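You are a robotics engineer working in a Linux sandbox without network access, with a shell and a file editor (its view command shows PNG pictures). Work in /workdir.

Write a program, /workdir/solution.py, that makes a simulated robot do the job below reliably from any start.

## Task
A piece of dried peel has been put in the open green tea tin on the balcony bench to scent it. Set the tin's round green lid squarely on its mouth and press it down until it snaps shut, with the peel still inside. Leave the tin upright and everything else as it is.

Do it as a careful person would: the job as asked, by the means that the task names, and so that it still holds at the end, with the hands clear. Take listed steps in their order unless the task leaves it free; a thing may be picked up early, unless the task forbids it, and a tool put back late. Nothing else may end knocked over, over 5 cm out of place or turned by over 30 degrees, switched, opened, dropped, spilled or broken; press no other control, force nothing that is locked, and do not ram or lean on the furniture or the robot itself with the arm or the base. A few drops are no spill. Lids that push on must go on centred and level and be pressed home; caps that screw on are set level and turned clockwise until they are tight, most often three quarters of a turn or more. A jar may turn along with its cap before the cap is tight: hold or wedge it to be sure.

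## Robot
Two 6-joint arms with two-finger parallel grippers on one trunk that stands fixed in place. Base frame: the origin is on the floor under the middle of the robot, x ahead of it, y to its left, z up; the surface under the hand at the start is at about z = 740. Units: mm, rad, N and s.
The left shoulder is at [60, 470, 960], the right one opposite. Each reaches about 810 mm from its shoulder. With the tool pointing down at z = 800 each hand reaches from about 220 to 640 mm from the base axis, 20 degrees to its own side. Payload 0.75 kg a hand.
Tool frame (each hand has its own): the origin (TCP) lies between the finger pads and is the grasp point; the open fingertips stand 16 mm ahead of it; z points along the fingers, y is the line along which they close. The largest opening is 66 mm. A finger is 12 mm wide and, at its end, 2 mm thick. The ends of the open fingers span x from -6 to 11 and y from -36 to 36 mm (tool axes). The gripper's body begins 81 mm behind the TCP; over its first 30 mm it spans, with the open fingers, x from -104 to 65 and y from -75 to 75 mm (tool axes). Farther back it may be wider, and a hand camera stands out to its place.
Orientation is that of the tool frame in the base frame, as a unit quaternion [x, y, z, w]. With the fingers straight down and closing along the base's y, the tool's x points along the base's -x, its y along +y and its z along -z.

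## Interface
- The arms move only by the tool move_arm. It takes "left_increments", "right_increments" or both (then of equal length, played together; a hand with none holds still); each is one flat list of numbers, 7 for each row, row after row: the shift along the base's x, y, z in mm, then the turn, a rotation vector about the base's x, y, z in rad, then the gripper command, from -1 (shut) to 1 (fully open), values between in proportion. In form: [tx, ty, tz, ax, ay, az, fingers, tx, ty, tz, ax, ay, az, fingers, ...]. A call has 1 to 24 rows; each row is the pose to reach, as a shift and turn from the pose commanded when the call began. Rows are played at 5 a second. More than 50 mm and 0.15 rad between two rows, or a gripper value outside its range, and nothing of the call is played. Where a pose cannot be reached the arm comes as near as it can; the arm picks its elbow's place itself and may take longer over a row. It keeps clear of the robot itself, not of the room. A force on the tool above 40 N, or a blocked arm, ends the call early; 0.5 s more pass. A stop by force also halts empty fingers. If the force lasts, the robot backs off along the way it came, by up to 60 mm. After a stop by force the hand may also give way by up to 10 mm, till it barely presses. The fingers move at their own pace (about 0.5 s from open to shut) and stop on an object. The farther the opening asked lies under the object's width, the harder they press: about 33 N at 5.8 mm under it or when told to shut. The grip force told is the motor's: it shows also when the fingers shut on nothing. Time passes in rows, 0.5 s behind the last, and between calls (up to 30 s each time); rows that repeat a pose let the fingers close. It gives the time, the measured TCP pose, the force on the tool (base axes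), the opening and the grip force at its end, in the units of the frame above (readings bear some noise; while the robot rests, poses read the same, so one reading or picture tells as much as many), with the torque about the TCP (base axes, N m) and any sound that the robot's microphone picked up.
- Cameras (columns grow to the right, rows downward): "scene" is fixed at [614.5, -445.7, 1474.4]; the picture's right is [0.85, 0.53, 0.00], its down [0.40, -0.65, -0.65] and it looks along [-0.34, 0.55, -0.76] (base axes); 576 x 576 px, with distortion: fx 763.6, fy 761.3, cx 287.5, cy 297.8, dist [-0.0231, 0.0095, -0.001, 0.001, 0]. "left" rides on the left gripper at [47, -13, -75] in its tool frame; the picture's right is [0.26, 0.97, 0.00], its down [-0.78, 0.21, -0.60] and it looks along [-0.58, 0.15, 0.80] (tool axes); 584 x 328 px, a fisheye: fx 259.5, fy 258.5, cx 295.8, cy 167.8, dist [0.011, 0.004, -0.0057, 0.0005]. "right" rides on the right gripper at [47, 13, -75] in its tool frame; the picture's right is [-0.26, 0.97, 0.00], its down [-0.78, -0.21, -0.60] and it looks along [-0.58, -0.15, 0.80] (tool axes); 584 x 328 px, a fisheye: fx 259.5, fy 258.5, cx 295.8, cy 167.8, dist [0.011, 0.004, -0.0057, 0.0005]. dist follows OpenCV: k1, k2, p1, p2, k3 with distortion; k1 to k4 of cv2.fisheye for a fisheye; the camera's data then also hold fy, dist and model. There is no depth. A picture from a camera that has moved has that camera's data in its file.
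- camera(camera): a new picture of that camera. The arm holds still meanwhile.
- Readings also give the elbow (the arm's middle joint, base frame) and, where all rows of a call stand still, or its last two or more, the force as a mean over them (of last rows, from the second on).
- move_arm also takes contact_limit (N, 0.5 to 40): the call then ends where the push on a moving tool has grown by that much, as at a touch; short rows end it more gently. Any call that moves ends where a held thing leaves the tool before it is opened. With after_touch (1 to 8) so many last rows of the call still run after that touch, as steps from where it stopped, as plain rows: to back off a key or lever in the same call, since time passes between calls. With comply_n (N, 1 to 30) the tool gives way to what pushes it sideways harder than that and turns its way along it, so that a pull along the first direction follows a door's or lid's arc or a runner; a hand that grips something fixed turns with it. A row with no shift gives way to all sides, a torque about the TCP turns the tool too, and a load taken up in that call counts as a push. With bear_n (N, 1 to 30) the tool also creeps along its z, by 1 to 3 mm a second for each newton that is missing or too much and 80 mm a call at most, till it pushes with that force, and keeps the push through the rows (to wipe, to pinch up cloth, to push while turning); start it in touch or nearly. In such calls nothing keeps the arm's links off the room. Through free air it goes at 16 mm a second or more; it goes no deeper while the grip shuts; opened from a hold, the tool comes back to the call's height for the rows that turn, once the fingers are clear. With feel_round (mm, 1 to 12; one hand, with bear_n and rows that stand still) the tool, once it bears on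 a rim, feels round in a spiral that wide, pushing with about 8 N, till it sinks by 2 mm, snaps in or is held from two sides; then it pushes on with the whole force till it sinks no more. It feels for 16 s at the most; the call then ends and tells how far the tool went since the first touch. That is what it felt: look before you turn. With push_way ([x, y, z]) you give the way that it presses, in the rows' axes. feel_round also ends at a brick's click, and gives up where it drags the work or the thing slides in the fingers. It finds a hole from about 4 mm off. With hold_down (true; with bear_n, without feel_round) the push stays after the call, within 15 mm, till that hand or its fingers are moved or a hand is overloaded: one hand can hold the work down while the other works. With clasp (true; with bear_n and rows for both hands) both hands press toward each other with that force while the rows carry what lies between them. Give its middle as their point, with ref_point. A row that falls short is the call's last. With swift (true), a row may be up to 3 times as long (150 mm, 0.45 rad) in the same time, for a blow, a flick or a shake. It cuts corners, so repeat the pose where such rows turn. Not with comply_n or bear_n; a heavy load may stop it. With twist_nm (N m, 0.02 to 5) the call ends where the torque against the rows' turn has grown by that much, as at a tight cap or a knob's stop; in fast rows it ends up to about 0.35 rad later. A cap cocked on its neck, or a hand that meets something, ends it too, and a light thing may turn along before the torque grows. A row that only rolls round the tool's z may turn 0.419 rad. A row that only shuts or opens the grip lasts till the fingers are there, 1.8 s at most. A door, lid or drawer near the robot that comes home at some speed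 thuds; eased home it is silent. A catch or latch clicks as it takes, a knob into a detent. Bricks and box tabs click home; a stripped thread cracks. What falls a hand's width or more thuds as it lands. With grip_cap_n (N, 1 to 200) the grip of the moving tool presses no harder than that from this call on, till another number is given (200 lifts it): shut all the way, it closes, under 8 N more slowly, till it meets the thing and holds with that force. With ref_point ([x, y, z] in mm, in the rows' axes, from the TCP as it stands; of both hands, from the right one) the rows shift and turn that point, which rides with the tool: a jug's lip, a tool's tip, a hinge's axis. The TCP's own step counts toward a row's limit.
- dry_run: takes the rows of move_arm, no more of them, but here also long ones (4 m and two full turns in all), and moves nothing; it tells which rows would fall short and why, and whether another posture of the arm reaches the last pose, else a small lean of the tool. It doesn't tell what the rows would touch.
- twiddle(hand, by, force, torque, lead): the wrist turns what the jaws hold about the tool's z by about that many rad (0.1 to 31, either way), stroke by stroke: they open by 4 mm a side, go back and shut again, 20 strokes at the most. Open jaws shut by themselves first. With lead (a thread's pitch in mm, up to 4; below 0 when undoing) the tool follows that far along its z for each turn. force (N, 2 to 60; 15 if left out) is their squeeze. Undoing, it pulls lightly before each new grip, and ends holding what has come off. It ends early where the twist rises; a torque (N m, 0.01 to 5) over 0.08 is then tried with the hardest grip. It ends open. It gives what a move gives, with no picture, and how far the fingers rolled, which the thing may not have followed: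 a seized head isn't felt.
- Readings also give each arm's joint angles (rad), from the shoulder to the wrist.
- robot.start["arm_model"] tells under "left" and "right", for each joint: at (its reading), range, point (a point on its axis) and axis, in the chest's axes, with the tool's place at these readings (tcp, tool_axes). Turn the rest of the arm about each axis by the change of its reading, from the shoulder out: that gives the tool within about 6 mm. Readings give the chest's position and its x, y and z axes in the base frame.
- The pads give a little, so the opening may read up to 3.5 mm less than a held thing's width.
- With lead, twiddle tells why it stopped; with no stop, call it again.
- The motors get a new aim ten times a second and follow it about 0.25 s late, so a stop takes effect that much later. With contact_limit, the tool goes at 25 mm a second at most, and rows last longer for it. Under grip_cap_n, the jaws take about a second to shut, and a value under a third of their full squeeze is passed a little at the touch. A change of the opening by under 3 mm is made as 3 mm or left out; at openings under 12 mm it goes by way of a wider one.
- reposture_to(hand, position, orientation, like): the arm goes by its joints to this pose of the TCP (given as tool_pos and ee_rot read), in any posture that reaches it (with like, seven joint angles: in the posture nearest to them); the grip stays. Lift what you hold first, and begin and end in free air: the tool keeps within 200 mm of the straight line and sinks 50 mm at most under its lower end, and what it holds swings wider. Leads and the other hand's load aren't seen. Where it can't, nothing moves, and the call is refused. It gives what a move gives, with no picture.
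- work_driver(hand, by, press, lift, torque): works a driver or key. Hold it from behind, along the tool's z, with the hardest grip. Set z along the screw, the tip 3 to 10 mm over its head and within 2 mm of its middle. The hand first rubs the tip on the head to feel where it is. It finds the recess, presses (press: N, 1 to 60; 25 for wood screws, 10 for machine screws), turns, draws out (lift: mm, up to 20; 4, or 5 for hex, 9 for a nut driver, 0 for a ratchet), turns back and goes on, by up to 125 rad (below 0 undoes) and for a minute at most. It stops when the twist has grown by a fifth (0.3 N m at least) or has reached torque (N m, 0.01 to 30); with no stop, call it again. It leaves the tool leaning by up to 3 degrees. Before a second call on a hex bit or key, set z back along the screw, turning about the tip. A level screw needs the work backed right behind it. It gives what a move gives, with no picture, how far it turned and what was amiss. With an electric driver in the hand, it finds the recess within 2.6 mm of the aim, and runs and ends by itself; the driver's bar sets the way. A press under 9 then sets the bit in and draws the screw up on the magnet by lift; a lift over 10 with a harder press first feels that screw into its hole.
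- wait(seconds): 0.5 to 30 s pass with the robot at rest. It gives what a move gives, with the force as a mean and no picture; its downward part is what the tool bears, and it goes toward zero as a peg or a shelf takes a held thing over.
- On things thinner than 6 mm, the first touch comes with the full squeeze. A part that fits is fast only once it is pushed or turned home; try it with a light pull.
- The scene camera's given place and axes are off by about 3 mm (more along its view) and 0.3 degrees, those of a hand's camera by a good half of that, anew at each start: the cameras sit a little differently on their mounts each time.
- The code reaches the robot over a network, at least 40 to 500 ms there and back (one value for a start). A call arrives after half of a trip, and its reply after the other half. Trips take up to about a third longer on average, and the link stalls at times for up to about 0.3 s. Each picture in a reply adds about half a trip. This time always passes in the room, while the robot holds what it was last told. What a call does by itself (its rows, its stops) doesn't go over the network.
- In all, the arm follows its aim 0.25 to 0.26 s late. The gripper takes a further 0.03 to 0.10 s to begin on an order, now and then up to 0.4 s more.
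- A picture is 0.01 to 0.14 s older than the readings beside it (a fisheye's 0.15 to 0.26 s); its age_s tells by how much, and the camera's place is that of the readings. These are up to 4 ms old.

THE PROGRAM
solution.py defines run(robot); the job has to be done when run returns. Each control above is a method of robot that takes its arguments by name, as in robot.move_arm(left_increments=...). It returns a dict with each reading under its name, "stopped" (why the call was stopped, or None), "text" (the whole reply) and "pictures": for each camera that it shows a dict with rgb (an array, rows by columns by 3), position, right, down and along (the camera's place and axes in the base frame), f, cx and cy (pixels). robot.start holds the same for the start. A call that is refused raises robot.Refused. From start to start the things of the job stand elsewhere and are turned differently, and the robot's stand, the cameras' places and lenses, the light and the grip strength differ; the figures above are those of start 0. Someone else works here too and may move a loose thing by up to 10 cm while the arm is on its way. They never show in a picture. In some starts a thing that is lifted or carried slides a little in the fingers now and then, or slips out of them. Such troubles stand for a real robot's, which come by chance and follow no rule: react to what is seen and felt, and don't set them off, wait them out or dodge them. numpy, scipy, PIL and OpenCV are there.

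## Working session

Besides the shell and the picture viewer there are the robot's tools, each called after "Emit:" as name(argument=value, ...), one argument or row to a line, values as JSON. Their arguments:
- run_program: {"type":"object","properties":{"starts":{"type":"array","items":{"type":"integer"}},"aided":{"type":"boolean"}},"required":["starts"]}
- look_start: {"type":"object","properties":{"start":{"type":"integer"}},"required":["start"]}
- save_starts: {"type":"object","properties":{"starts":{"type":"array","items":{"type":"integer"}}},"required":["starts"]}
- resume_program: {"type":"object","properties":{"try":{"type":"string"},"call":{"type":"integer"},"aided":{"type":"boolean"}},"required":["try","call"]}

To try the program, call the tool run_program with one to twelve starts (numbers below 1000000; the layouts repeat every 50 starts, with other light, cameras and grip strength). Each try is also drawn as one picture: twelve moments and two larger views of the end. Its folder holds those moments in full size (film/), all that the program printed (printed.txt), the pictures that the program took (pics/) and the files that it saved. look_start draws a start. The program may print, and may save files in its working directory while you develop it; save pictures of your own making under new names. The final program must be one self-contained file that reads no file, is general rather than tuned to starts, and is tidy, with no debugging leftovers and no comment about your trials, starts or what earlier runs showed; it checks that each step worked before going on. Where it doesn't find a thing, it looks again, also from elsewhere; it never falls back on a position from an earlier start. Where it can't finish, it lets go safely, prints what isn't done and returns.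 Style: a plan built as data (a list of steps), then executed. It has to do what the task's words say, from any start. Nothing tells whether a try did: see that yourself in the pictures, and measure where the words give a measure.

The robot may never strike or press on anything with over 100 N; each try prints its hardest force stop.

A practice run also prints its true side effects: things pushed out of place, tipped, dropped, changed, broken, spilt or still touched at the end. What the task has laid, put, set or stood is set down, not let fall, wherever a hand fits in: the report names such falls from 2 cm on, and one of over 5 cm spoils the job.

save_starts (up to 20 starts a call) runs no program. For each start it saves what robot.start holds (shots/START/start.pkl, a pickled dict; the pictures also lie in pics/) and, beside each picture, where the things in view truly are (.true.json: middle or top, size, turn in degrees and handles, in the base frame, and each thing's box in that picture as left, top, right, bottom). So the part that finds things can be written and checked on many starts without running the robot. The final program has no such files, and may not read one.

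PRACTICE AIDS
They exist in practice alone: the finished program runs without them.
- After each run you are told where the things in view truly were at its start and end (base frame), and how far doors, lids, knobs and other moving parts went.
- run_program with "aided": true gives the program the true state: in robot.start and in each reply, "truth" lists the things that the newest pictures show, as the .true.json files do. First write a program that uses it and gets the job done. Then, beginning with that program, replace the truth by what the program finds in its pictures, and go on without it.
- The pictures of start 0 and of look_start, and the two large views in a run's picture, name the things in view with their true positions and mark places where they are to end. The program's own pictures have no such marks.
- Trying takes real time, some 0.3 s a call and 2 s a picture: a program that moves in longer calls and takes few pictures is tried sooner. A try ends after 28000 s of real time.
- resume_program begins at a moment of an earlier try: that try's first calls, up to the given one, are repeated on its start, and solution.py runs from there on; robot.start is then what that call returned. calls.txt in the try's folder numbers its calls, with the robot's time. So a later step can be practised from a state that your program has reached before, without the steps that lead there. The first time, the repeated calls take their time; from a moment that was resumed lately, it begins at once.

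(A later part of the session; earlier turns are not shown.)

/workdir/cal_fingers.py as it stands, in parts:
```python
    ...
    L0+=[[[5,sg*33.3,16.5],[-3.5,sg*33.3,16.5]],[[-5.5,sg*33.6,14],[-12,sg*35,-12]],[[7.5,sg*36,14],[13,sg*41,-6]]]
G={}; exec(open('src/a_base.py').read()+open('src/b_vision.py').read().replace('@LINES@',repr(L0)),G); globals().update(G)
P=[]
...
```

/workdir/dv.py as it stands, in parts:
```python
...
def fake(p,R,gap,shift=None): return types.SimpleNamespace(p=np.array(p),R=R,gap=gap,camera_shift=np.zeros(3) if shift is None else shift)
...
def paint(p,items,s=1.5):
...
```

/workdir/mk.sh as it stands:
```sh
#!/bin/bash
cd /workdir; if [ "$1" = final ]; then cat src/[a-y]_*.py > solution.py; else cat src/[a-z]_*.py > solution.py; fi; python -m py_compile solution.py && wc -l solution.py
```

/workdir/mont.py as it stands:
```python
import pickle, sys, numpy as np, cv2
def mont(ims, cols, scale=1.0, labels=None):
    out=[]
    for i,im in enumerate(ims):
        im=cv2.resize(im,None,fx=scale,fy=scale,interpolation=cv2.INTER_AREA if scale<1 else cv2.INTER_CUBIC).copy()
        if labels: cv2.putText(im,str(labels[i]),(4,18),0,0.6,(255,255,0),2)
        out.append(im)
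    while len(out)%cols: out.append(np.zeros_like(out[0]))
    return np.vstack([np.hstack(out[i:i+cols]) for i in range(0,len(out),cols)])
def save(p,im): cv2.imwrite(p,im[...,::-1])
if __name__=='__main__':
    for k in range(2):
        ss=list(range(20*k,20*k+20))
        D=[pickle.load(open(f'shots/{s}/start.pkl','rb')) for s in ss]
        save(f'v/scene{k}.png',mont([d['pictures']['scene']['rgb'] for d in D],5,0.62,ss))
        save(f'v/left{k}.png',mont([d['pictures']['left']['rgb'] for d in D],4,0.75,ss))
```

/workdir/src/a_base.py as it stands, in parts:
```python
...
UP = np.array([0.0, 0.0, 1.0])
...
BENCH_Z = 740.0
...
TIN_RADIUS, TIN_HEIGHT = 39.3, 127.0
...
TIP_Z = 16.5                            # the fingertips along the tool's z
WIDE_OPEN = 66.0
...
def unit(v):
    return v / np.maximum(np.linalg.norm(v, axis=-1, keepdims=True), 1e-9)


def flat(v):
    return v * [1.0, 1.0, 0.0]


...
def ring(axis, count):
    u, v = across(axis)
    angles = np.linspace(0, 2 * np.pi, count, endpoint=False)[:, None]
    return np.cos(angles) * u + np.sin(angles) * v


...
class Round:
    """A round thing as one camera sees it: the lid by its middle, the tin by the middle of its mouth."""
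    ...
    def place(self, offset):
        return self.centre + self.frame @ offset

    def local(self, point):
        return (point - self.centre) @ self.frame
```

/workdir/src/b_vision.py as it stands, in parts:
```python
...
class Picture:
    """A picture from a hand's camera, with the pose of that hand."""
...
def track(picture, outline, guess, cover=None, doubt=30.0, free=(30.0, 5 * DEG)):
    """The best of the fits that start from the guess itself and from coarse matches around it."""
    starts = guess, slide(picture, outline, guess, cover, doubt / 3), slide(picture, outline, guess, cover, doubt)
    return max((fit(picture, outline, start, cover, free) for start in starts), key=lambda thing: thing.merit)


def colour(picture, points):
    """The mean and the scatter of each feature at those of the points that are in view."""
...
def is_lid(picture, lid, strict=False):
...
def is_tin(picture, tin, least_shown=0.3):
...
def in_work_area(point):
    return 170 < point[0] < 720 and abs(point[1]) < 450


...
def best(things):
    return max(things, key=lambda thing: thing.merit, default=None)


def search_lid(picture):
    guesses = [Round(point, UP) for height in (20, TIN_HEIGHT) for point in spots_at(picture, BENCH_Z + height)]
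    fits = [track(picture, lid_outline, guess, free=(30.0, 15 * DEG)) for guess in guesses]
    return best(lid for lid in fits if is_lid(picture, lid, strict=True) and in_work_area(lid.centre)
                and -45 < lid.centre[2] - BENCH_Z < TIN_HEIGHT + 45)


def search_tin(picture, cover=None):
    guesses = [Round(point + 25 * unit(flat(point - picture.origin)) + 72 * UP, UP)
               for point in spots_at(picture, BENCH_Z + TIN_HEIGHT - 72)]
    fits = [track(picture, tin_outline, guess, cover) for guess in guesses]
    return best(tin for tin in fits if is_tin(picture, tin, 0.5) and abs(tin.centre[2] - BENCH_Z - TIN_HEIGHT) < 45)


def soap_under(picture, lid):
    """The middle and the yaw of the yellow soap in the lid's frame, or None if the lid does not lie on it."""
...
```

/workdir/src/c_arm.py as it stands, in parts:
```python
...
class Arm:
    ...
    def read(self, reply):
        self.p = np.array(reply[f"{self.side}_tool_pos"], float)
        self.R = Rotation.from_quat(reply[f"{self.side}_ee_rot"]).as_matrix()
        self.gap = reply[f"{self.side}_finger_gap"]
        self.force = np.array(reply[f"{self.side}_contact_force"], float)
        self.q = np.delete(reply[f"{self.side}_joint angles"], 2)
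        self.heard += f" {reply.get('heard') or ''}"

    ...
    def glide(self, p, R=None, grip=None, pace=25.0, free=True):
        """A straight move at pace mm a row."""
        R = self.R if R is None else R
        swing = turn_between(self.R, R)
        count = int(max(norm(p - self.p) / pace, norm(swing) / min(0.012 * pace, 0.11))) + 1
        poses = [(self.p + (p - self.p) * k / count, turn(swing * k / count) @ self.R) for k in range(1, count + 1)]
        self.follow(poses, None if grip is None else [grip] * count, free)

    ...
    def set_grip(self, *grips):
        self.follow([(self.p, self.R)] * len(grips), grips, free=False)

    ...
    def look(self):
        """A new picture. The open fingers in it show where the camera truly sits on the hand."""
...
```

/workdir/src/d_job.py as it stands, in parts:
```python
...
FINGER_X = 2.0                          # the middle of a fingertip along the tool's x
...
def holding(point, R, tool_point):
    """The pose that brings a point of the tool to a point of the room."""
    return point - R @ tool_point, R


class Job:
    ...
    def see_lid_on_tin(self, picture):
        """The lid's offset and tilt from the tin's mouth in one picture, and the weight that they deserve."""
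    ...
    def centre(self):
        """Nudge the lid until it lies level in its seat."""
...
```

```bash
cd /workdir; cat src/d_job.py; cat src/z_dev.py; cat dv.py
```

```text
# --------------------------------------------------------------------------------------------------- job

FINGER_X = 2.0                          # the middle of a fingertip along the tool's x
PINCH_DEPTH = 8.5                       # how far the fingers go in from the lid's edge
PINCH_PITCH, CARRY_PITCH, LAY_PITCH = 26 * DEG, 14 * DEG, 4 * DEG
WALL_MARGIN = 4.0                       # between the lower fingertip and the tin as the lid is let go
HAND_BOXES = np.array([[[-20, -35, -81], [20, 35, 16]], [[-104, -75, -150], [75, 75, -70]], [[-45, -45, -250], [45, 45, -150]]])


def clearance(p, R, tin):
    """The least distance between a hand at this pose and the tin."""
    wall = np.vstack([tin.centre + TIN_RADIUS * ring(UP, 16) - depth * UP for depth in np.linspace(0, TIN_HEIGHT, 5)])
    local = ((wall - p) @ R)[:, None]
    return float(np.linalg.norm(local - np.clip(local, HAND_BOXES[:, 0], HAND_BOXES[:, 1]), axis=-1).min())


def holding(point, R, tool_point):
    """The pose that brings a point of the tool to a point of the room."""
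    return point - R @ tool_point, R


class Job:
    """The steps of the job. tin and lid are their latest sightings, soap is what the lid lies on."""

    def __init__(self, robot):
        self.arms = [Arm(robot, "left"), Arm(robot, "right")]
        self.tin = self.lid = self.soap = None
        self.carrier = self.presser = self.watcher = None

    @property
    def snapped(self):
        return any("snap" in arm.heard for arm in self.arms)

    def other(self, arm):
        return self.arms[arm is self.arms[0]]

    # ---- looking

    def survey(self):
        """Find the tin and the lid from above, from as many places as it takes."""
        self.tin = self.lid = self.soap = None
        for x, y, pitch in ((290, 150, 58), (300, 150, 76), (340, 190, 50), (330, 290, 64), (230, 170, 88)):
            for arm in self.arms:
                arm.swing_to(np.array([x, -arm.sign * y, 1070.0]), attitude(0, pitch * DEG))
                if arm.grip < WIDE_OPEN:
                    arm.set_grip(WIDE_OPEN, WIDE_OPEN)
            for picture in [arm.look() for arm in self.arms]:
                lid = search_lid(picture)
                if lid is not None and lid is best(filter(None, [lid, self.lid])):
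                    self.lid, self.soap = lid, soap_under(picture, lid)
                self.tin = best(filter(None, [self.tin, search_tin(picture, lid)]))
            if self.tin and self.lid and min(self.tin.shown, self.lid.shown) > 0.75:
                return
        if not (self.tin and self.lid):
            raise Setback(f"the {'lid' if self.tin else 'tin'} is not in sight")

    def see_lid(self, picture, doubt=30.0):
        lid = track(picture, lid_outline, self.lid, doubt=doubt, free=(30.0, 8 * DEG))
        lid = lid if is_lid(picture, lid) else search_lid(picture)
        if lid is None:
            raise Setback("the lid is not where it was")
        self.lid = lid
        return lid

    def see_tin(self, picture, cover, doubt=30.0):
        tin = track(picture, tin_outline, self.tin, cover, doubt)
        tin = tin if is_tin(picture, tin) else search_tin(picture, cover)
        if tin is None:
            raise Setback("the tin is not where it was")
        self.tin = tin
        return tin

    def see_held_lid(self, arm, picture):
        """The lid between the fingers; it droops from them by an angle that varies."""
        down, ahead = -arm.sign * arm.R[:, 1], arm.R[:, 2]
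        edge = arm.p + arm.R @ [FINGER_X, 0, TIP_Z - PINCH_DEPTH]
        guesses = [Round(edge + LID_RADIUS * (np.cos(droop) * ahead + np.sin(droop) * down),
                         np.sin(droop) * ahead - np.cos(droop) * down) for droop in np.array([4, 12, 20, 28]) * DEG]
        lid = best(fit(picture, lid_outline, guess, free=(4.0, 8 * DEG), reaches=(12, 8, 6, 4, 3, 2, 2)) for guess in guesses)
        if not 3 < arm.gap < 14 or lid.score < 0.5:
            raise Setback("the lid is not in the fingers")
        return lid

    # ---- choosing an arm and a way to come in

    def lay_yaw(self, arm, bend):
        """The cost and the yaw of the easiest way for this arm to lay the lid on the tin."""
        options = []
        for yaw in np.arange(-80, 81, 5) * DEG:
            R = attitude(yaw, LAY_PITCH, arm.sign * np.pi / 2)
            places = (self.tin.centre - back * heading(yaw) + height * UP for back, height in ((50, 5), (110, 70)))
            options.append((sum(arm.ease(p, R, bend) for p in places) + 1.5 * yaw ** 2, yaw))
        return min(options)

    def pinch_way(self):
        """The arm and the yaw that suit both the lid's overhang and the way on to the tin."""
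        options = []
        for arm in self.arms:
            onward = {bend: self.lay_yaw(arm, bend)[0] for bend in (-1, 1)}
            for yaw in np.arange(-100, 101, 5) * DEG:
                R, room = attitude(yaw, PINCH_PITCH, arm.sign * np.pi / 2), overhang(self.soap, yaw)
                p = self.lid.centre - 50 * heading(yaw) + 8 * UP
                q = min(arm.postures(p, R), key=arm.strain, default=None)
                if q is None or room < PINCH_DEPTH + 2:
                    continue
                near = min(clearance(p - back * R[:, 2], R, self.tin) for back in (0, 70))
                if near > 10:
                    cost = arm.strain(q) + onward[np.sign(q[4])] + 1.5 * yaw ** 2
                    options.append((cost + 0.3 * max(15 - room, 0) + 0.1 * max(35 - near, 0), yaw, arm))
        cost, yaw, arm = min(options, key=lambda option: option[0], default=(np.inf, 0, None))
        if not np.isfinite(cost):
            raise Setback("no hand can get at the lid's edge")
        return arm, yaw

    def overhead(self, arm):
        """The steepest attitude in which this arm can work all round the tin's mouth, and its pitch."""
        yaw = bearing(self.tin.centre - arm.shoulder)
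        for pitch in np.arange(72, 20, -3) * DEG:
            R = attitude(yaw, pitch)
            if arm.ease(self.tin.centre + 40 * heading(yaw) + 20 * UP, R) < 2:
                break
        return R, pitch

    def park(self, arm):
        arm.swing_to(np.array([290.0, -arm.sign * 380.0, 1080.0]), attitude(arm.sign * 20 * DEG, 75 * DEG))

    # ---- the steps

    def pinch(self):
        """Take the lid by its overhang, one finger over it and one under it, and lift it."""
        arm, yaw = self.pinch_way()
        level = attitude(yaw, PINCH_PITCH, arm.sign * np.pi / 2)

        def pose(back):
            edge = self.lid.place(-LID_RADIUS * heading(yaw) - LID_HEIGHT / 2 * UP)
            return holding(edge, self.lid.frame @ level, [FINGER_X, -arm.sign * 9, TIP_Z - PINCH_DEPTH + back])

        self.park(self.other(arm))
        self.lid = Round(self.lid.centre, UP)
        arm.swing_to(flat(pose(70)[0]) + (BENCH_Z + 250) * UP, level)
        arm.glide(pose(70)[0] + 50 * UP, level)
        self.see_lid(arm.look())
        for back in (60, 28, 12):
            for _ in range(3):
                expected = self.lid.centre
                arm.settle(*pose(back), grip=30 if back < 30 else None, within=3 if back > 12 else 1.3)
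                miss = norm(self.see_lid(arm.look(), doubt=15).centre - expected)
                if miss > 25:
                    raise Setback("the lid has been moved")
                if miss < 3 + back / 6:
                    break
        arm.settle(*pose(0), pace=4)
        self.see_lid(arm.look(), doubt=10)
        if norm(pose(0)[0] - arm.p) > 2:
            arm.settle(*pose(0), pace=4)
        arm.set_grip(22, 16)
        contact = np.array([FINGER_X, 0, TIP_Z - PINCH_DEPTH])
        edge, frame = arm.p + arm.R @ contact, self.lid.frame
        rises = ((4, 23, 16), (8, 20, 16), (11, 17, 12.5), (14, 14, 9), (16, 14, 0), (18, 14, 0), (24, 14, 0))
        arm.follow([holding(edge + rise * UP, frame @ attitude(yaw, pitch * DEG, arm.sign * np.pi / 2), contact)
                    for rise, pitch, _ in rises], [grip for *_, grip in rises], free=False)
        self.carrier = arm
        arm.glide(flat(arm.p + 15 * unit(arm.p - self.tin.centre)) + (BENCH_Z + TIN_HEIGHT + 80) * UP, pace=15)
        self.see_held_lid(arm, arm.look())

    def lay(self):
        """Lay the lid on the mouth with the lower fingertip just outside the tin, and let go."""
        arm = self.carrier
        cost, yaw = self.lay_yaw(arm, np.sign(arm.q[4]))
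        if not np.isfinite(cost):
            raise Setback("the tin is out of reach")
        ahead, aside, roll = heading(yaw), heading(yaw + np.pi / 2), arm.sign * np.pi / 2
        tip = np.array([FINGER_X, -arm.sign * 4, TIP_Z])
        arm.glide(flat(self.tin.centre - 110 * ahead) + (BENCH_Z + TIN_HEIGHT + 80) * UP, attitude(yaw, CARRY_PITCH, roll), pace=18)

        def sight(doubt):
            picture = arm.look()
            lid, before = self.see_held_lid(arm, picture), self.tin.centre
            miss = norm(self.see_tin(picture, lid, doubt).centre - before)
            return (lid.centre - arm.p) @ arm.R, lid.axis @ arm.R, miss

        def pose(back, height):
            R = self.tin.frame @ attitude(yaw, LAY_PITCH, roll)
            lid, axis = (R @ (centre - tip)) @ self.tin.frame, (R @ normal) @ self.tin.frame
            off_centre = TIN_RADIUS + WALL_MARGIN - lid @ ahead
            lowest = lid[2] - LID_HEIGHT / 2 - (axis @ ahead) * np.clip(34 - 1.2 * off_centre, 15, 43)
            spot = -(TIN_RADIUS + WALL_MARGIN + back) * ahead - (lid @ aside) * aside + (height - lowest) * UP
            return holding(self.tin.place(spot), R, tip)

        self.tin = Round(self.tin.centre, UP)
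        centre, normal, _ = sight(30)
        for back, height in ((15, 45), (3, 22), (0, 9)):
            for _ in range(3):
                arm.settle(*pose(back, height), within=1.3 + height / 15)
                centre, normal, miss = sight(15)
                if miss > 20:
                    arm.glide(arm.p + 60 * UP)
                    raise Setback("the tin has been moved")
                if miss < 1.5 + height / 5:
                    break
        arm.glide(*pose(0, -1), pace=3, free=False)
        arm.set_grip(9, 12.5, 16, 20, 25, 32, 40, 50)
        self.carrier = None
        self.lid = Round(self.tin.place(-8 * ahead + 3 * UP), self.tin.axis)
        arm.glide(arm.p - 35 * ahead + 5 * UP, pace=6, free=False)
        arm.glide(arm.p - 50 * ahead + 50 * UP, grip=WIDE_OPEN)
        self.see_lid_on_tin(arm.look())
        arm.glide(flat(arm.p - 20 * ahead) + (BENCH_Z + 260) * UP)

    def see_lid_on_tin(self, picture):
        """The lid's offset and tilt from the tin's mouth in one picture, and the weight that they deserve."""
        lid = self.see_lid(picture)
        tin = self.see_tin(picture, lid)
        if norm(lid.centre - tin.centre) > 45:
            raise Setback("the lid is not on the tin")
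        sight = unit(tin.centre - picture.origin)
        floor = np.diag(np.repeat([0.3, 0.3 * DEG], 3) ** 2)
        floor[:3, :3] += np.outer(sight, sight) * (0.012 * norm(tin.centre - picture.origin)) ** 2
        return np.r_[tin.local(lid.centre), lid.axis @ tin.frame], np.linalg.inv(4 * (lid.spread + tin.spread) + floor)

    def viewpoint(self, arm, back, height):
        yaw = bearing(self.tin.centre - arm.shoulder)
        R = attitude(yaw, (68 - back / 20) * DEG)
        places = [flat(self.tin.centre - more * heading(yaw)) + (BENCH_Z + TIN_HEIGHT + height) * UP for more in range(back, 420, 15)]
        return next((p for p in places if arm.ease(p, R) < 2), places[-1]), R

    def take_posts(self):
        """The arm that can stand steepest over the tin will nudge and press; the other watches from the side."""
        self.presser = max(self.arms, key=lambda arm: (self.overhead(arm)[1], -norm(self.tin.centre - arm.shoulder)))
        self.watcher = self.other(self.presser)
        self.watcher.swing_to(*self.viewpoint(self.watcher, 230, 110))
        p, R = self.viewpoint(self.presser, 115, 60)
        self.presser.swing_to(p + 70 * UP, R)

    def measure_seat(self):
        """The lid's offset from the middle of the mouth and its axis, from both hands' cameras together."""
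        self.presser.glide(*self.viewpoint(self.presser, 115, 60), grip=WIDE_OPEN)
        views = [self.see_lid_on_tin(arm.look()) for arm in (self.watcher, self.presser)]
        seat = np.linalg.solve(sum(weight for _, weight in views), sum(weight @ state for state, weight in views))
        return seat[:3], unit(seat[3:])

    def hover(self):
        """Bring the shut fingertips over the middle of the lid and see the lid from there."""
        arm, R = self.presser, self.overhead(self.presser)[0]
        for height in (40, 22):
            arm.settle(*holding(self.lid.centre + height * UP, R, [FINGER_X, 0, TIP_Z]), grip=0, within=3)
            expected = self.lid.centre
            if norm(self.see_lid(arm.look(), doubt=15).centre - expected) > 20:
                raise Setback("the tin has been moved")
        return R

    def nudge(self, offset, axis):
        """A lid off its seat hangs down where it juts out: push that edge toward the middle of the mouth."""
        way = -self.tin.frame @ unit(flat(offset) + flat(axis) / DEG)
        arm, R = self.presser, self.hover()
        corners = np.array([[FINGER_X + x, y, TIP_Z - 6] for x in (-7, 7) for y in (-3.5, 3.5)])
        corner = corners[np.argmax(corners @ R.T @ way)]
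        edge = self.lid.centre - LID_RADIUS * way - (LID_RADIUS * norm(flat(axis)) + 1) * self.tin.axis
        arm.glide(*holding(edge - 13 * way + 24 * UP, R, corner), pace=15)
        arm.settle(*holding(edge - 13 * way, R, corner), pace=8, within=2.5)
        arm.settle(*holding(edge - 5 * way, R, corner), pace=3)
        arm.glide(*holding(edge + (norm(flat(offset)) + 3) * way, R, corner), pace=1.5, free=False)
        arm.glide(arm.p - 12 * way, R, pace=4, free=False)
        arm.glide(arm.p + 45 * UP, R, pace=15)

    def centre(self):
        """Nudge the lid until it lies level in its seat."""
        for _ in range(8):
            offset, axis = self.measure_seat()
            if norm(flat(axis)) < 2.2 * DEG and norm(flat(offset)) < 2.0 and offset[2] < 3.0:
                return
            self.nudge(offset, axis)
        raise Setback("the lid does not settle on the mouth")

    def press(self):
        """Press on the middle of the lid, harder and harder, until it snaps."""
        arm, R = self.presser, self.hover()
        top = self.lid.centre + LID_HEIGHT / 2 * self.lid.axis
        arm.settle(*holding(top + 7 * UP, R, [FINGER_X, 0, TIP_Z]), pace=6, within=2)
        spot, _ = holding(top - UP, R, [FINGER_X, 0, TIP_Z])
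        arm.glide(spot, R, pace=3, free=False)
        for force in range(6, 62, 4):
            stopped = arm.bear(flat(spot) + arm.p[2] * UP, R, -force * UP)
            if stopped or self.snapped or norm(arm.p - spot) > 12:
                break
        arm.glide(arm.p + 45 * UP, R, pace=10, free=False)
        if not self.snapped:
            raise Setback("the lid has not snapped")

    def check(self):
        offset, axis = self.measure_seat()
        if norm(flat(axis)) > 2.5 * DEG or norm(flat(offset)) > 2.5:
            raise Setback("the lid does not sit square")

    def withdraw(self):
        """Raise the hands clear of everything on the bench."""
        for arm in self.arms:
            if arm.p[2] < BENCH_Z + 250:
                arm.glide(flat(arm.p - 30 * unit(flat(arm.R[:, 2]))) + (BENCH_Z + 260) * UP, free=False)


def run(robot):
    job = Job(robot)
    try:
        for step in (Job.survey, Job.pinch, Job.lay, Job.take_posts, Job.centre, Job.press, Job.check):
            step(job)
    except Setback as setback:
        print(setback)
    job.withdraw()


# ======== DEV ONLY
import pickle as _pk, traceback as _tb, time as _time
np.set_printoptions(precision=1, suppress=True, linewidth=200)
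_LOG=[]; _S={'truth':{},'t':0,'depth':0}; _OUT=[]
def say(*a): _OUT.append(' '.join(str(x) for x in a))
def _state():
    T=_S['truth']; l=T.get('lid'); n=T.get('green tea tin'); s=T.get('laundry soap')
    f=lambda t:t and f"{[int(v) for v in t['centre']]}/{t['tilt']}"
    return f"t={_S['t']:.0f} lid {f(l)} tin {f(n)}" if T else f"t={_S['t']:.0f}"
class _Spy:
    def __init__(s,r): s.r=r; s.start=r.start; s.Refused=r.Refused; s.n=0
    def __getattr__(s,k):
        def call(**kw):
            o=getattr(s.r,k)(**kw); s.n+=1; _S['n']=s.n
            for t in o.get('truth') or []: _S['truth'][t['name']]=t
            _S['t']=o.get('time_s',_S['t'])
            if o.get('stopped') or o.get('heard'): say('   !!',s.n,o.get('stopped'),o.get('heard'))
            if k!='camera': _LOG.append(('call',s.n,k,kw,{a:b for a,b in o.items() if a not in('pictures','text','truth')},dict(_S['truth'])))
            return o
        return call
_look=Arm.look
def _look2(s):
    p=_look(s); p.n=_S['n']; _LOG.append(('pic',p.n,s.side,p.data,s.p,s.R,s.gap,s.camera_shift,dict(_S['truth']))); return p
Arm.look=_look2
def _fmt(v):
    if isinstance(v,Round): return f"R({v.centre} ax{v.axis[:2]/DEG} s{v.score:.2f} v{v.shown:.2f})"
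    if isinstance(v,Arm): return v.side
    if isinstance(v,Picture): return f"pic{v.n}"
    if isinstance(v,np.ndarray): return str(v if v.ndim==1 and np.abs(v).max()>1.01 else v/DEG if v.ndim==1 else '')
    if isinstance(v,tuple): return '('+','.join(_fmt(x) for x in v)+')'
    if isinstance(v,float): return f'{v:.2f}'
    return str(v)
def _wrap(cls,name):
    f=getattr(cls,name)
    def g(s,*a,**k):
        if not name.startswith(('see','pinch_way','measure')): say('>',name,'call',_S.get('n'))
        try: r=f(s,*a,**k)
        except Exception as e: say('  X',name,_fmt(a),repr(e),_state()); raise
        if name.startswith('see') and isinstance(r,Round): _LOG.append(('fit',[x.n for x in a if isinstance(x,Picture)][0],name,r.centre,r.axis))
        if name=='see_held_lid': A=a[0]; say('   held',a[1].n,(r.centre-A.p)@A.R,(r.axis@A.R)/DEG,f's{r.score:.2f} v{r.shown:.2f} gap {A.gap}',_state())
        else: say('   ',name,_fmt(a),_fmt(r),_state())
        if name=='survey': say('    ',_fmt(s.tin),_fmt(s.lid),_fmt(s.soap),[(a.camera_shift,round(a.camera_score,2)) for a in s.arms])
        return r
    setattr(cls,name,g)
for _n,_v in list(vars(Job).items()):
    if callable(_v) and _n not in ('__init__','other','lay_yaw','overhead','viewpoint','park') and not _n.startswith('_'): _wrap(Job,_n)
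_bear=Arm.bear
def _bear2(s,p,R,F):
    r=_bear(s,p,R,F); say('    bear',F[2],s.p,s.force,_state()); return r
Arm.bear=_bear2
_run=run
def run(robot):
    t0=_time.process_time()
    try: _run(_Spy(robot))
    except Exception: say(_tb.format_exc()); print(_tb.format_exc()[-600:])
    print('END',_state(),'cpu',round(_time.process_time()-t0),'nudges',sum(l.startswith('> nudge') for l in _OUT),'surveys',sum(l.startswith('> survey') for l in _OUT))
    _pk.dump(_LOG,open('log.pkl','wb')); open('trace.txt','w').write('\n'.join(_OUT)+'\n')
import types,pickle,glob,json,sys,numpy as np,cv2
from mont import mont,save
np.set_printoptions(precision=1,suppress=True,linewidth=200)
SRC=''.join(open(f).read() for f in sorted(glob.glob('/workdir/src/[a-y]_*.py')))
exec(compile(SRC,'main','exec'),globals())
def tr(o,name): return next((t for t in o or [] if t['name']==name),None)
def fake(p,R,gap,shift=None): return types.SimpleNamespace(p=np.array(p),R=R,gap=gap,camera_shift=np.zeros(3) if shift is None else shift)
def starts(n=40):
    for s in range(n):
        d=pickle.load(open(f'/workdir/shots/{s}/start.pkl','rb')); T=[]
        for c in ('scene','left','right'): T+=json.load(open(f'/workdir/shots/{s}/pics/000_{c}.true.json'))['things']
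        for side in ('left','right'):
            yield s,side,Picture(d['pictures'][side],fake(d[side+'_tool_pos'],Rotation.from_quat(d[side+'_ee_rot']).as_matrix(),66)),T
def paint(p,items,s=1.5):
    im=cv2.resize(p.data['rgb'],None,fx=s,fy=s,interpolation=cv2.INTER_CUBIC)
    for outline,th,cover in items:
        pts,pix,n,ft,_=trace(p,outline,th,cover)
        if not len(pts): continue
        g,c=find_edges(p,pix,n,ft,2)
        for (u,v),ok in zip(pix,(np.abs(g)<1.2)&(c>.3)): cv2.circle(im,(int(round((u+.5)*s-.5)),int(round((v+.5)*s-.5))),1,(0,0,255) if ok else (255,0,0),-1)
    return im
```

```bash
cd /workdir; ls runs/015_start3 runs/015_start3/* | head -60; cat runs/015_start3/calls.txt | tail -12; cat show.py mont.py
```

```text
runs/015_start3/calls.txt
runs/015_start3/film.png
runs/015_start3/log.pkl
runs/015_start3/printed.txt
runs/015_start3/solution.py
runs/015_start3/trace.txt

runs/015_start3:
calls.txt
film
film.png
log.pkl
pics
printed.txt
solution.py
trace.txt

runs/015_start3/film:
00_0s.png
01_12s.png
02_18s.png
03_25s.png
04_31s.png
05_36s.png
06_36s.png
07_43s.png
08_50s.png
09_55s.png
10_60s.png
11_61s.png

runs/015_start3/pics:
000_left.json
000_left.png
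000_right.json
000_right.png
000_scene.json
000_scene.png
003_left.json
003_left.png
004_right.json
004_right.png
010_right.json
010_right.png
012_right.json
012_right.png
014_right.json
014_right.png
017_right.json
017_right.png
020_right.json
020_right.png
026_right.json
026_right.png
028_right.json
028_right.png
031_right.json
031_right.png
033_right.json
033_right.png
24 42.9 s move_arm
25 43.1 s camera
26 45.0 s move_arm
27 45.2 s camera
28 47.0 s move_arm
29 47.2 s camera
30 49.5 s move_arm
31 52.2 s move_arm
32 54.6 s move_arm
33 56.2 s move_arm
34 56.5 s camera
35 60.4 s move_arm
import sys,cv2,numpy as np
from mont import mont,save
# show.py out cols scale files...
out,cols,scale=sys.argv[1],int(sys.argv[2]),float(sys.argv[3])
ims=[cv2.imread(f)[...,::-1] for f in sys.argv[4:]]
H=max(i.shape[0] for i in ims); W=max(i.shape[1] for i in ims)
ims=[np.pad(i,((0,H-i.shape[0]),(0,W-i.shape[1]),(0,0))) for i in ims]
save(out,mont(ims,cols,scale,[f.split('/')[-1][:-4] for f in sys.argv[4:]]))
import pickle, sys, numpy as np, cv2
def mont(ims, cols, scale=1.0, labels=None):
    out=[]
    for i,im in enumerate(ims):
        im=cv2.resize(im,None,fx=scale,fy=scale,interpolation=cv2.INTER_AREA if scale<1 else cv2.INTER_CUBIC).copy()
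        if labels: cv2.putText(im,str(labels[i]),(4,18),0,0.6,(255,255,0),2)
        out.append(im)
    while len(out)%cols: out.append(np.zeros_like(out[0]))
    return np.vstack([np.hstack(out[i:i+cols]) for i in range(0,len(out),cols)])
def save(p,im): cv2.imwrite(p,im[...,::-1])
if __name__=='__main__':
    for k in range(2):
        ss=list(range(20*k,20*k+20))
        D=[pickle.load(open(f'shots/{s}/start.pkl','rb')) for s in ss]
        save(f'v/scene{k}.png',mont([d['pictures']['scene']['rgb'] for d in D],5,0.62,ss))
        save(f'v/left{k}.png',mont([d['pictures']['left']['rgb'] for d in D],4,0.75,ss))
```

```bash
cd /workdir; ls runs/015_start3/pics; python show.py v/a.png 3 0.9 runs/015_start3/film/07* runs/015_start3/film/08* runs/015_start3/film/09*; python - <<'E'
import pickle,numpy as np
np.set_printoptions(precision=1,suppress=True,linewidth=200)
L=pickle.load(open('runs/015_start3/log.pkl','rb'))
for e in L:
    if e[0]=='call' and e[1]>=26:
        r=e[4]; l=e[5].get('lid')
        print(e[1],e[2],r['time_s'],r['right_tool_pos'],r['right_finger_gap'],r['right_contact_force'],l and (l['centre'],l['tilt']))
E
```

```text
000_left.json
000_left.png
000_right.json
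000_right.png
000_scene.json
000_scene.png
003_left.json
003_left.png
004_right.json
004_right.png
010_right.json
010_right.png
012_right.json
012_right.png
014_right.json
014_right.png
017_right.json
017_right.png
020_right.json
020_right.png
026_right.json
026_right.png
028_right.json
028_right.png
031_right.json
031_right.png
033_right.json
033_right.png
035_right.json
035_right.png
042_right.json
042_right.png
26 move_arm 45.0 [461.3, -209.0, 917.9] 7.0 [-6.9, -7.5, 8.4] ([505.0, -205.0, 900.0], 20)
28 move_arm 47.0 [465.2, -209.0, 905.5] 7.0 [-7.4, -7.9, 8.4] ([509.0, -206.0, 888.0], 20)
30 move_arm 49.5 [466.9, -207.2, 897.8] 6.8 [-6.4, -8.5, 7.0] ([511.0, -204.0, 881.0], 19)
31 move_arm 52.2 [467.2, -207.5, 897.5] 50.3 [-4.1, -6.3, -1.5] ([507.0, -205.0, 872.0], 0)
32 move_arm 54.6 [433.4, -206.6, 902.5] 50.3 [7.4, 8.5, -11.7] ([482.0, -208.0, 874.0], 5)
33 move_arm 56.2 [384.3, -205.9, 951.1] 66.0 [6.2, 9.6, -11.3] ([352.0, -182.0, 751.0], 172)
35 move_arm 60.4 [354.6, -205.2, 998.9] 66.0 [4.9, 12.3, -9.1] ([355.0, -184.0, 745.0], 180)
```

View /workdir/v/a.png

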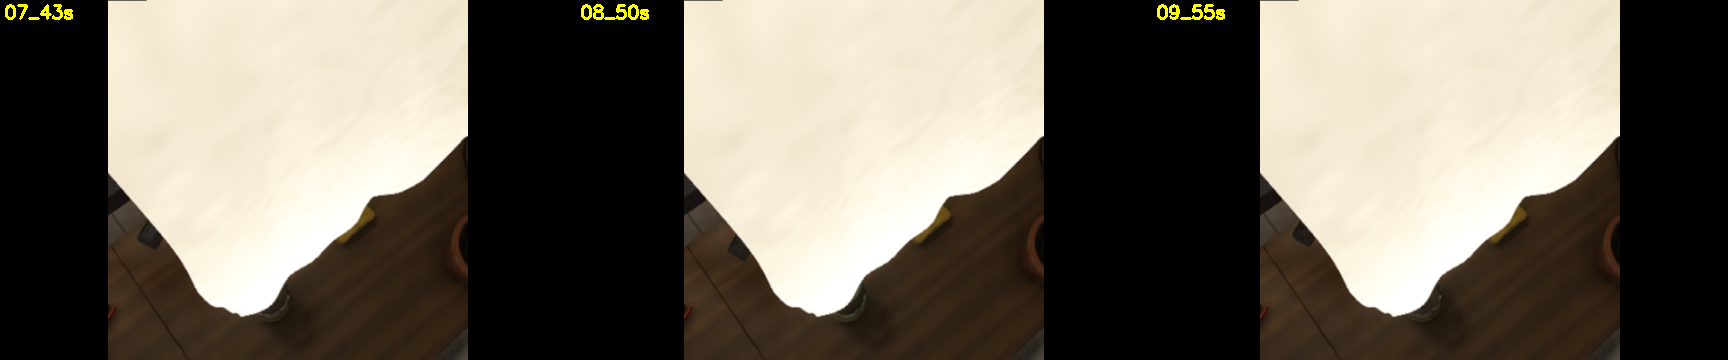

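```bash
cd /workdir; cat > lg.py <<'E'
from dv import *
def load(run):
    return pickle.load(open(glob.glob(f'/workdir/runs/{run}*')[0]+'/log.pkl','rb')) if '_' not in run else pickle.load(open(f'/workdir/runs/{run}/log.pkl','rb'))
def pics(L):
    P={}
    for e in L:
        if e[0]=='pic':
            p=Picture(e[3],fake(e[4],e[5],e[6],e[7])); p.n=e[1]; p.side=e[2]; p.truth=e[8]; p.fits=[]; P[e[1]]=p
        if e[0]=='fit': P[e[1]].fits.append((e[2],Round(e[3],e[4])))
    return P
def drawn(p,s=1.0):
    lid=next((t for n,t in p.fits if 'lid' in n),None)
    return paint(p,[(lid_outline,t,None) if 'lid' in n else (tin_outline,t,lid) for n,t in p.fits],s)
if __name__=='__main__':
    P=pics(load(sys.argv[1])); ns=[int(a) for a in sys.argv[4:]] or list(P)
    save('v/a.png',mont([drawn(P[n],float(sys.argv[3])) for n in ns],int(sys.argv[2]),1.0,[f'{n}{P[n].side[0]}' for n in ns]))
E
python lg.py 015_start3 3 1.0 3 4 8 14 17 21 23 29 34; cp v/a.png v/b.png; python lg.py 015_start0 2 1.2
```

```text
(no output)
```

View /workdir/v/b.png

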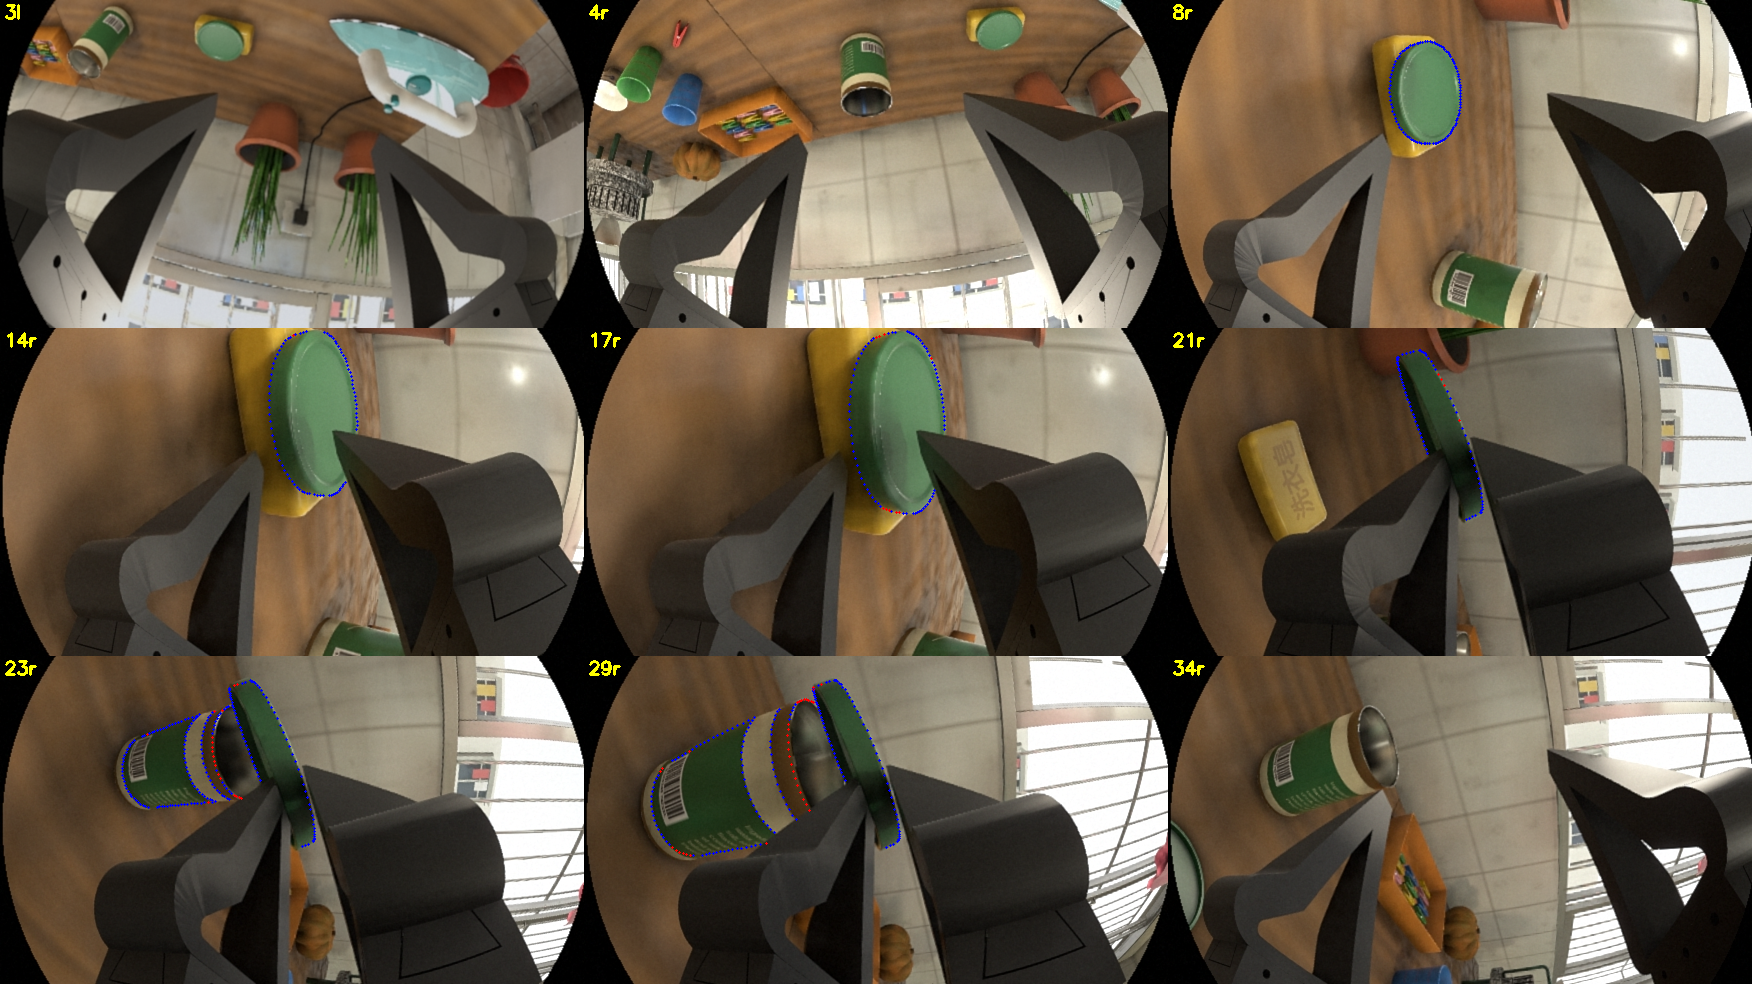

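View /workdir/v/a.png

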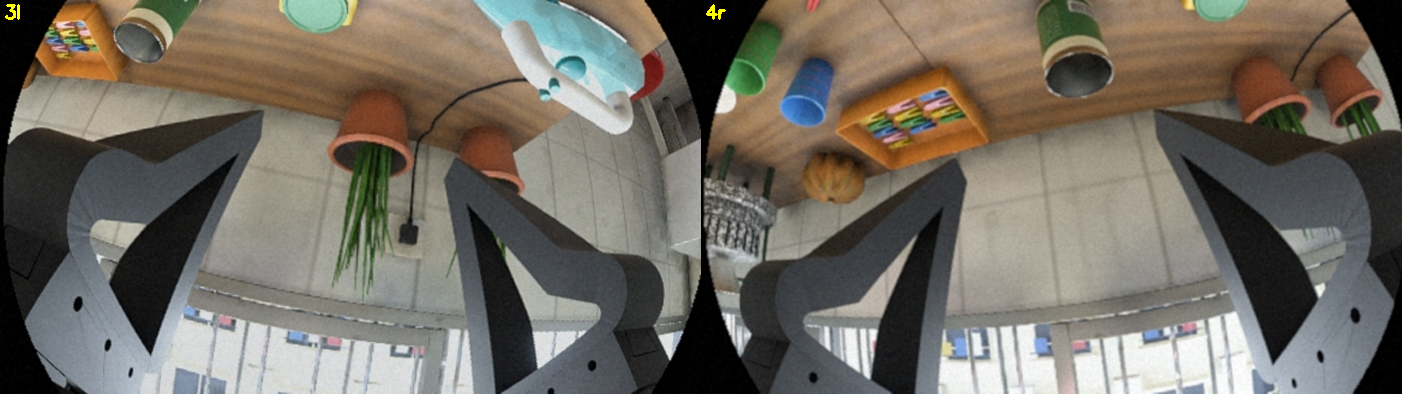

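```bash
cd /workdir; cat > t.py <<'E'
from lg import *
P=pics(load('015_start3'))
a=drawn(P[29],3)[0:700,100:1000]
P0=pics(load('015_start0'))
l=search_lid(P0[3]); print(l.centre if l else None, colour(P0[3],l.centre+np.vstack([r*ring(l.axis,12) for r in (8,18,28)])) if l else None)
b=paint(P0[3],[(lid_outline,l,None)],2)[:,300:1200]
b=np.pad(b,((0,700-b.shape[0]),(0,900-b.shape[1]),(0,0)))
save('v/a.png',np.hstack([a,b]))
E
python t.py
```

```text
None NoneTraceback (most recent call last):
  File "/workdir/t.py", line 6, in <module>
    b=paint(P0[3],[(lid_outline,l,None)],2)[:,300:1200]
      ~~~~~^^^^^^^^^^^^^^^^^^^^^^^^^^^^^^^^
  File "/workdir/dv.py", line 17, in paint
    pts,pix,n,ft,_=trace(p,outline,th,cover)
                   ~~~~~^^^^^^^^^^^^^^^^^^^^
  File "main", line 227, in trace
  File "main", line 192, in lid_outline
AttributeError: 'NoneType' object has no attribute 'centre'
```

View /workdir/v/a.png

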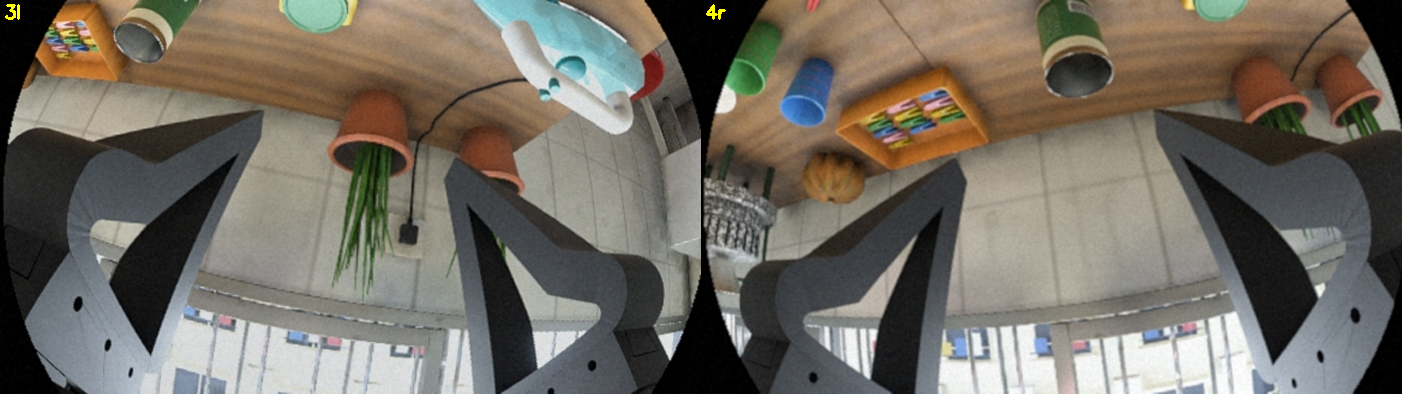

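```bash
cd /workdir; sed -i 's/P0\[3\]/P0[4]/g; s/\[:,300:1200\]/[:,268:1168]/' t.py; python t.py
```

```text
[632.1 198.  863.4] (array([  33. ,  184.1,  169.4,   14.7, -221.7], dtype=float32), array([ 7. ,  9.2,  9.7,  4. , 10.8], dtype=float32))
```

View /workdir/v/a.png

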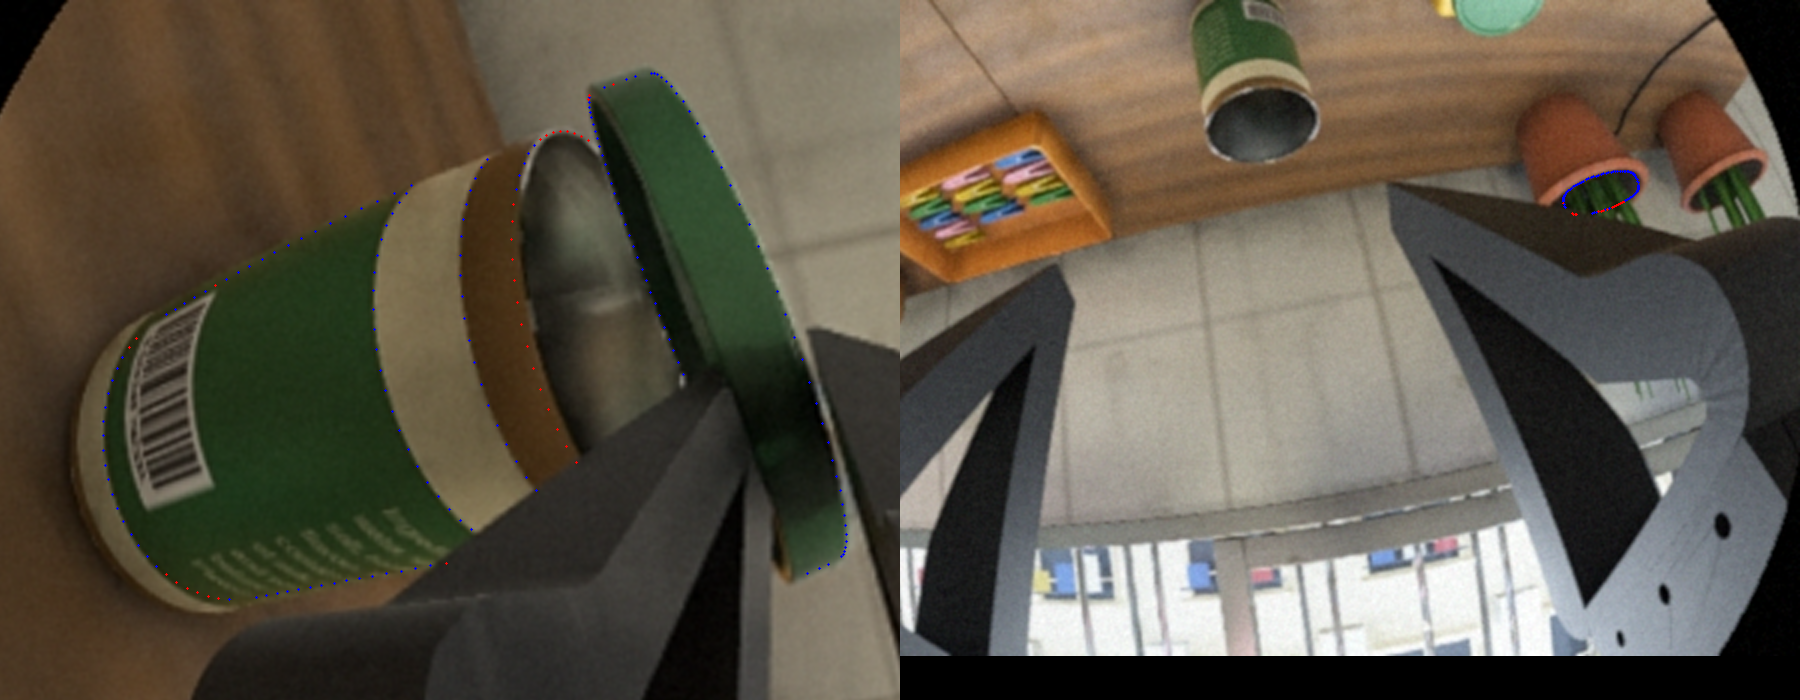

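```bash
cd /workdir; python - <<'E'
import re
p='src/d_job.py'; s=open(p).read()
s=s.replace("((290, 150, 58), (300, 150, 76), (340, 190, 50), (330, 290, 64), (230, 170, 88))","((300, 150, 73), (250, 150, 85), (340, 190, 62), (330, 290, 72))")
s=s.replace("""                lid = search_lid(picture)
                if lid is not None and lid is best(filter(None, [lid, self.lid])):
                    self.lid, self.soap = lid, soap_under(picture, lid)
                self.tin = best(filter(None, [self.tin, search_tin(picture, lid)]))
""","""                lid = search_lid(picture)
                if lid is not None and lid is best(filter(None, [lid, self.lid])):
                    self.lid, self.soap = lid, soap_under(picture, lid)
                self.tin = best(filter(None, [self.tin, search_tin(picture, lid)]))
""")
s=s.replace("""        arm.set_grip(9, 12.5, 16, 20, 25, 32, 40, 50)
        self.carrier = None
        self.lid = Round(self.tin.place(-8 * ahead + 3 * UP), self.tin.axis)
        arm.glide(arm.p - 35 * ahead + 5 * UP, pace=6, free=False)
        arm.glide(arm.p - 50 * ahead + 50 * UP, grip=WIDE_OPEN)
        self.see_lid_on_tin(arm.look())
""","""        arm.set_grip(9, 12.5, 16, 20, 25, 32, 40, 48, 57, WIDE_OPEN)
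        self.carrier = None
        low_tip, R = np.array([FINGER_X, -arm.sign * WIDE_OPEN / 2, TIP_Z]), arm.R
        spot = self.tin.local(arm.p + R @ low_tip)
        arm.glide(*holding(self.tin.place(flat(spot) - 2 * ahead - 24 * UP), R, low_tip), pace=4, free=False)
        self.lid = Round(self.tin.place(-14 * ahead + 3 * UP), self.tin.frame @ unit(UP - 0.2 * ahead))
        self.see_lid_on_tin(arm.look())
        arm.glide(arm.p - 45 * ahead, pace=6, free=False)
        arm.glide(arm.p - 40 * ahead + 70 * UP)
        self.see_lid_on_tin(arm.look())
""")
open(p,'w').write(s)
p='src/b_vision.py'; s=open(p).read()
s=s.replace("""    return best(lid for lid in fits if is_lid(picture, lid, strict=True) and in_work_area(lid.centre)
                and -45 < lid.centre[2] - BENCH_Z < TIN_HEIGHT + 45)
""","""    return best(lid for lid in fits if is_lid(picture, lid, strict=True) and in_work_area(lid.centre)
                and (-45 < lid.centre[2] - BENCH_Z < 80 or is_tin(picture, tin_under(picture, lid))))


def tin_under(picture, lid):
    return track(picture, tin_outline, Round(lid.centre - 3 * UP, UP), lid)
""")
open(p,'w').write(s)
E
./mk.sh
```

```text
956 solution.py
```

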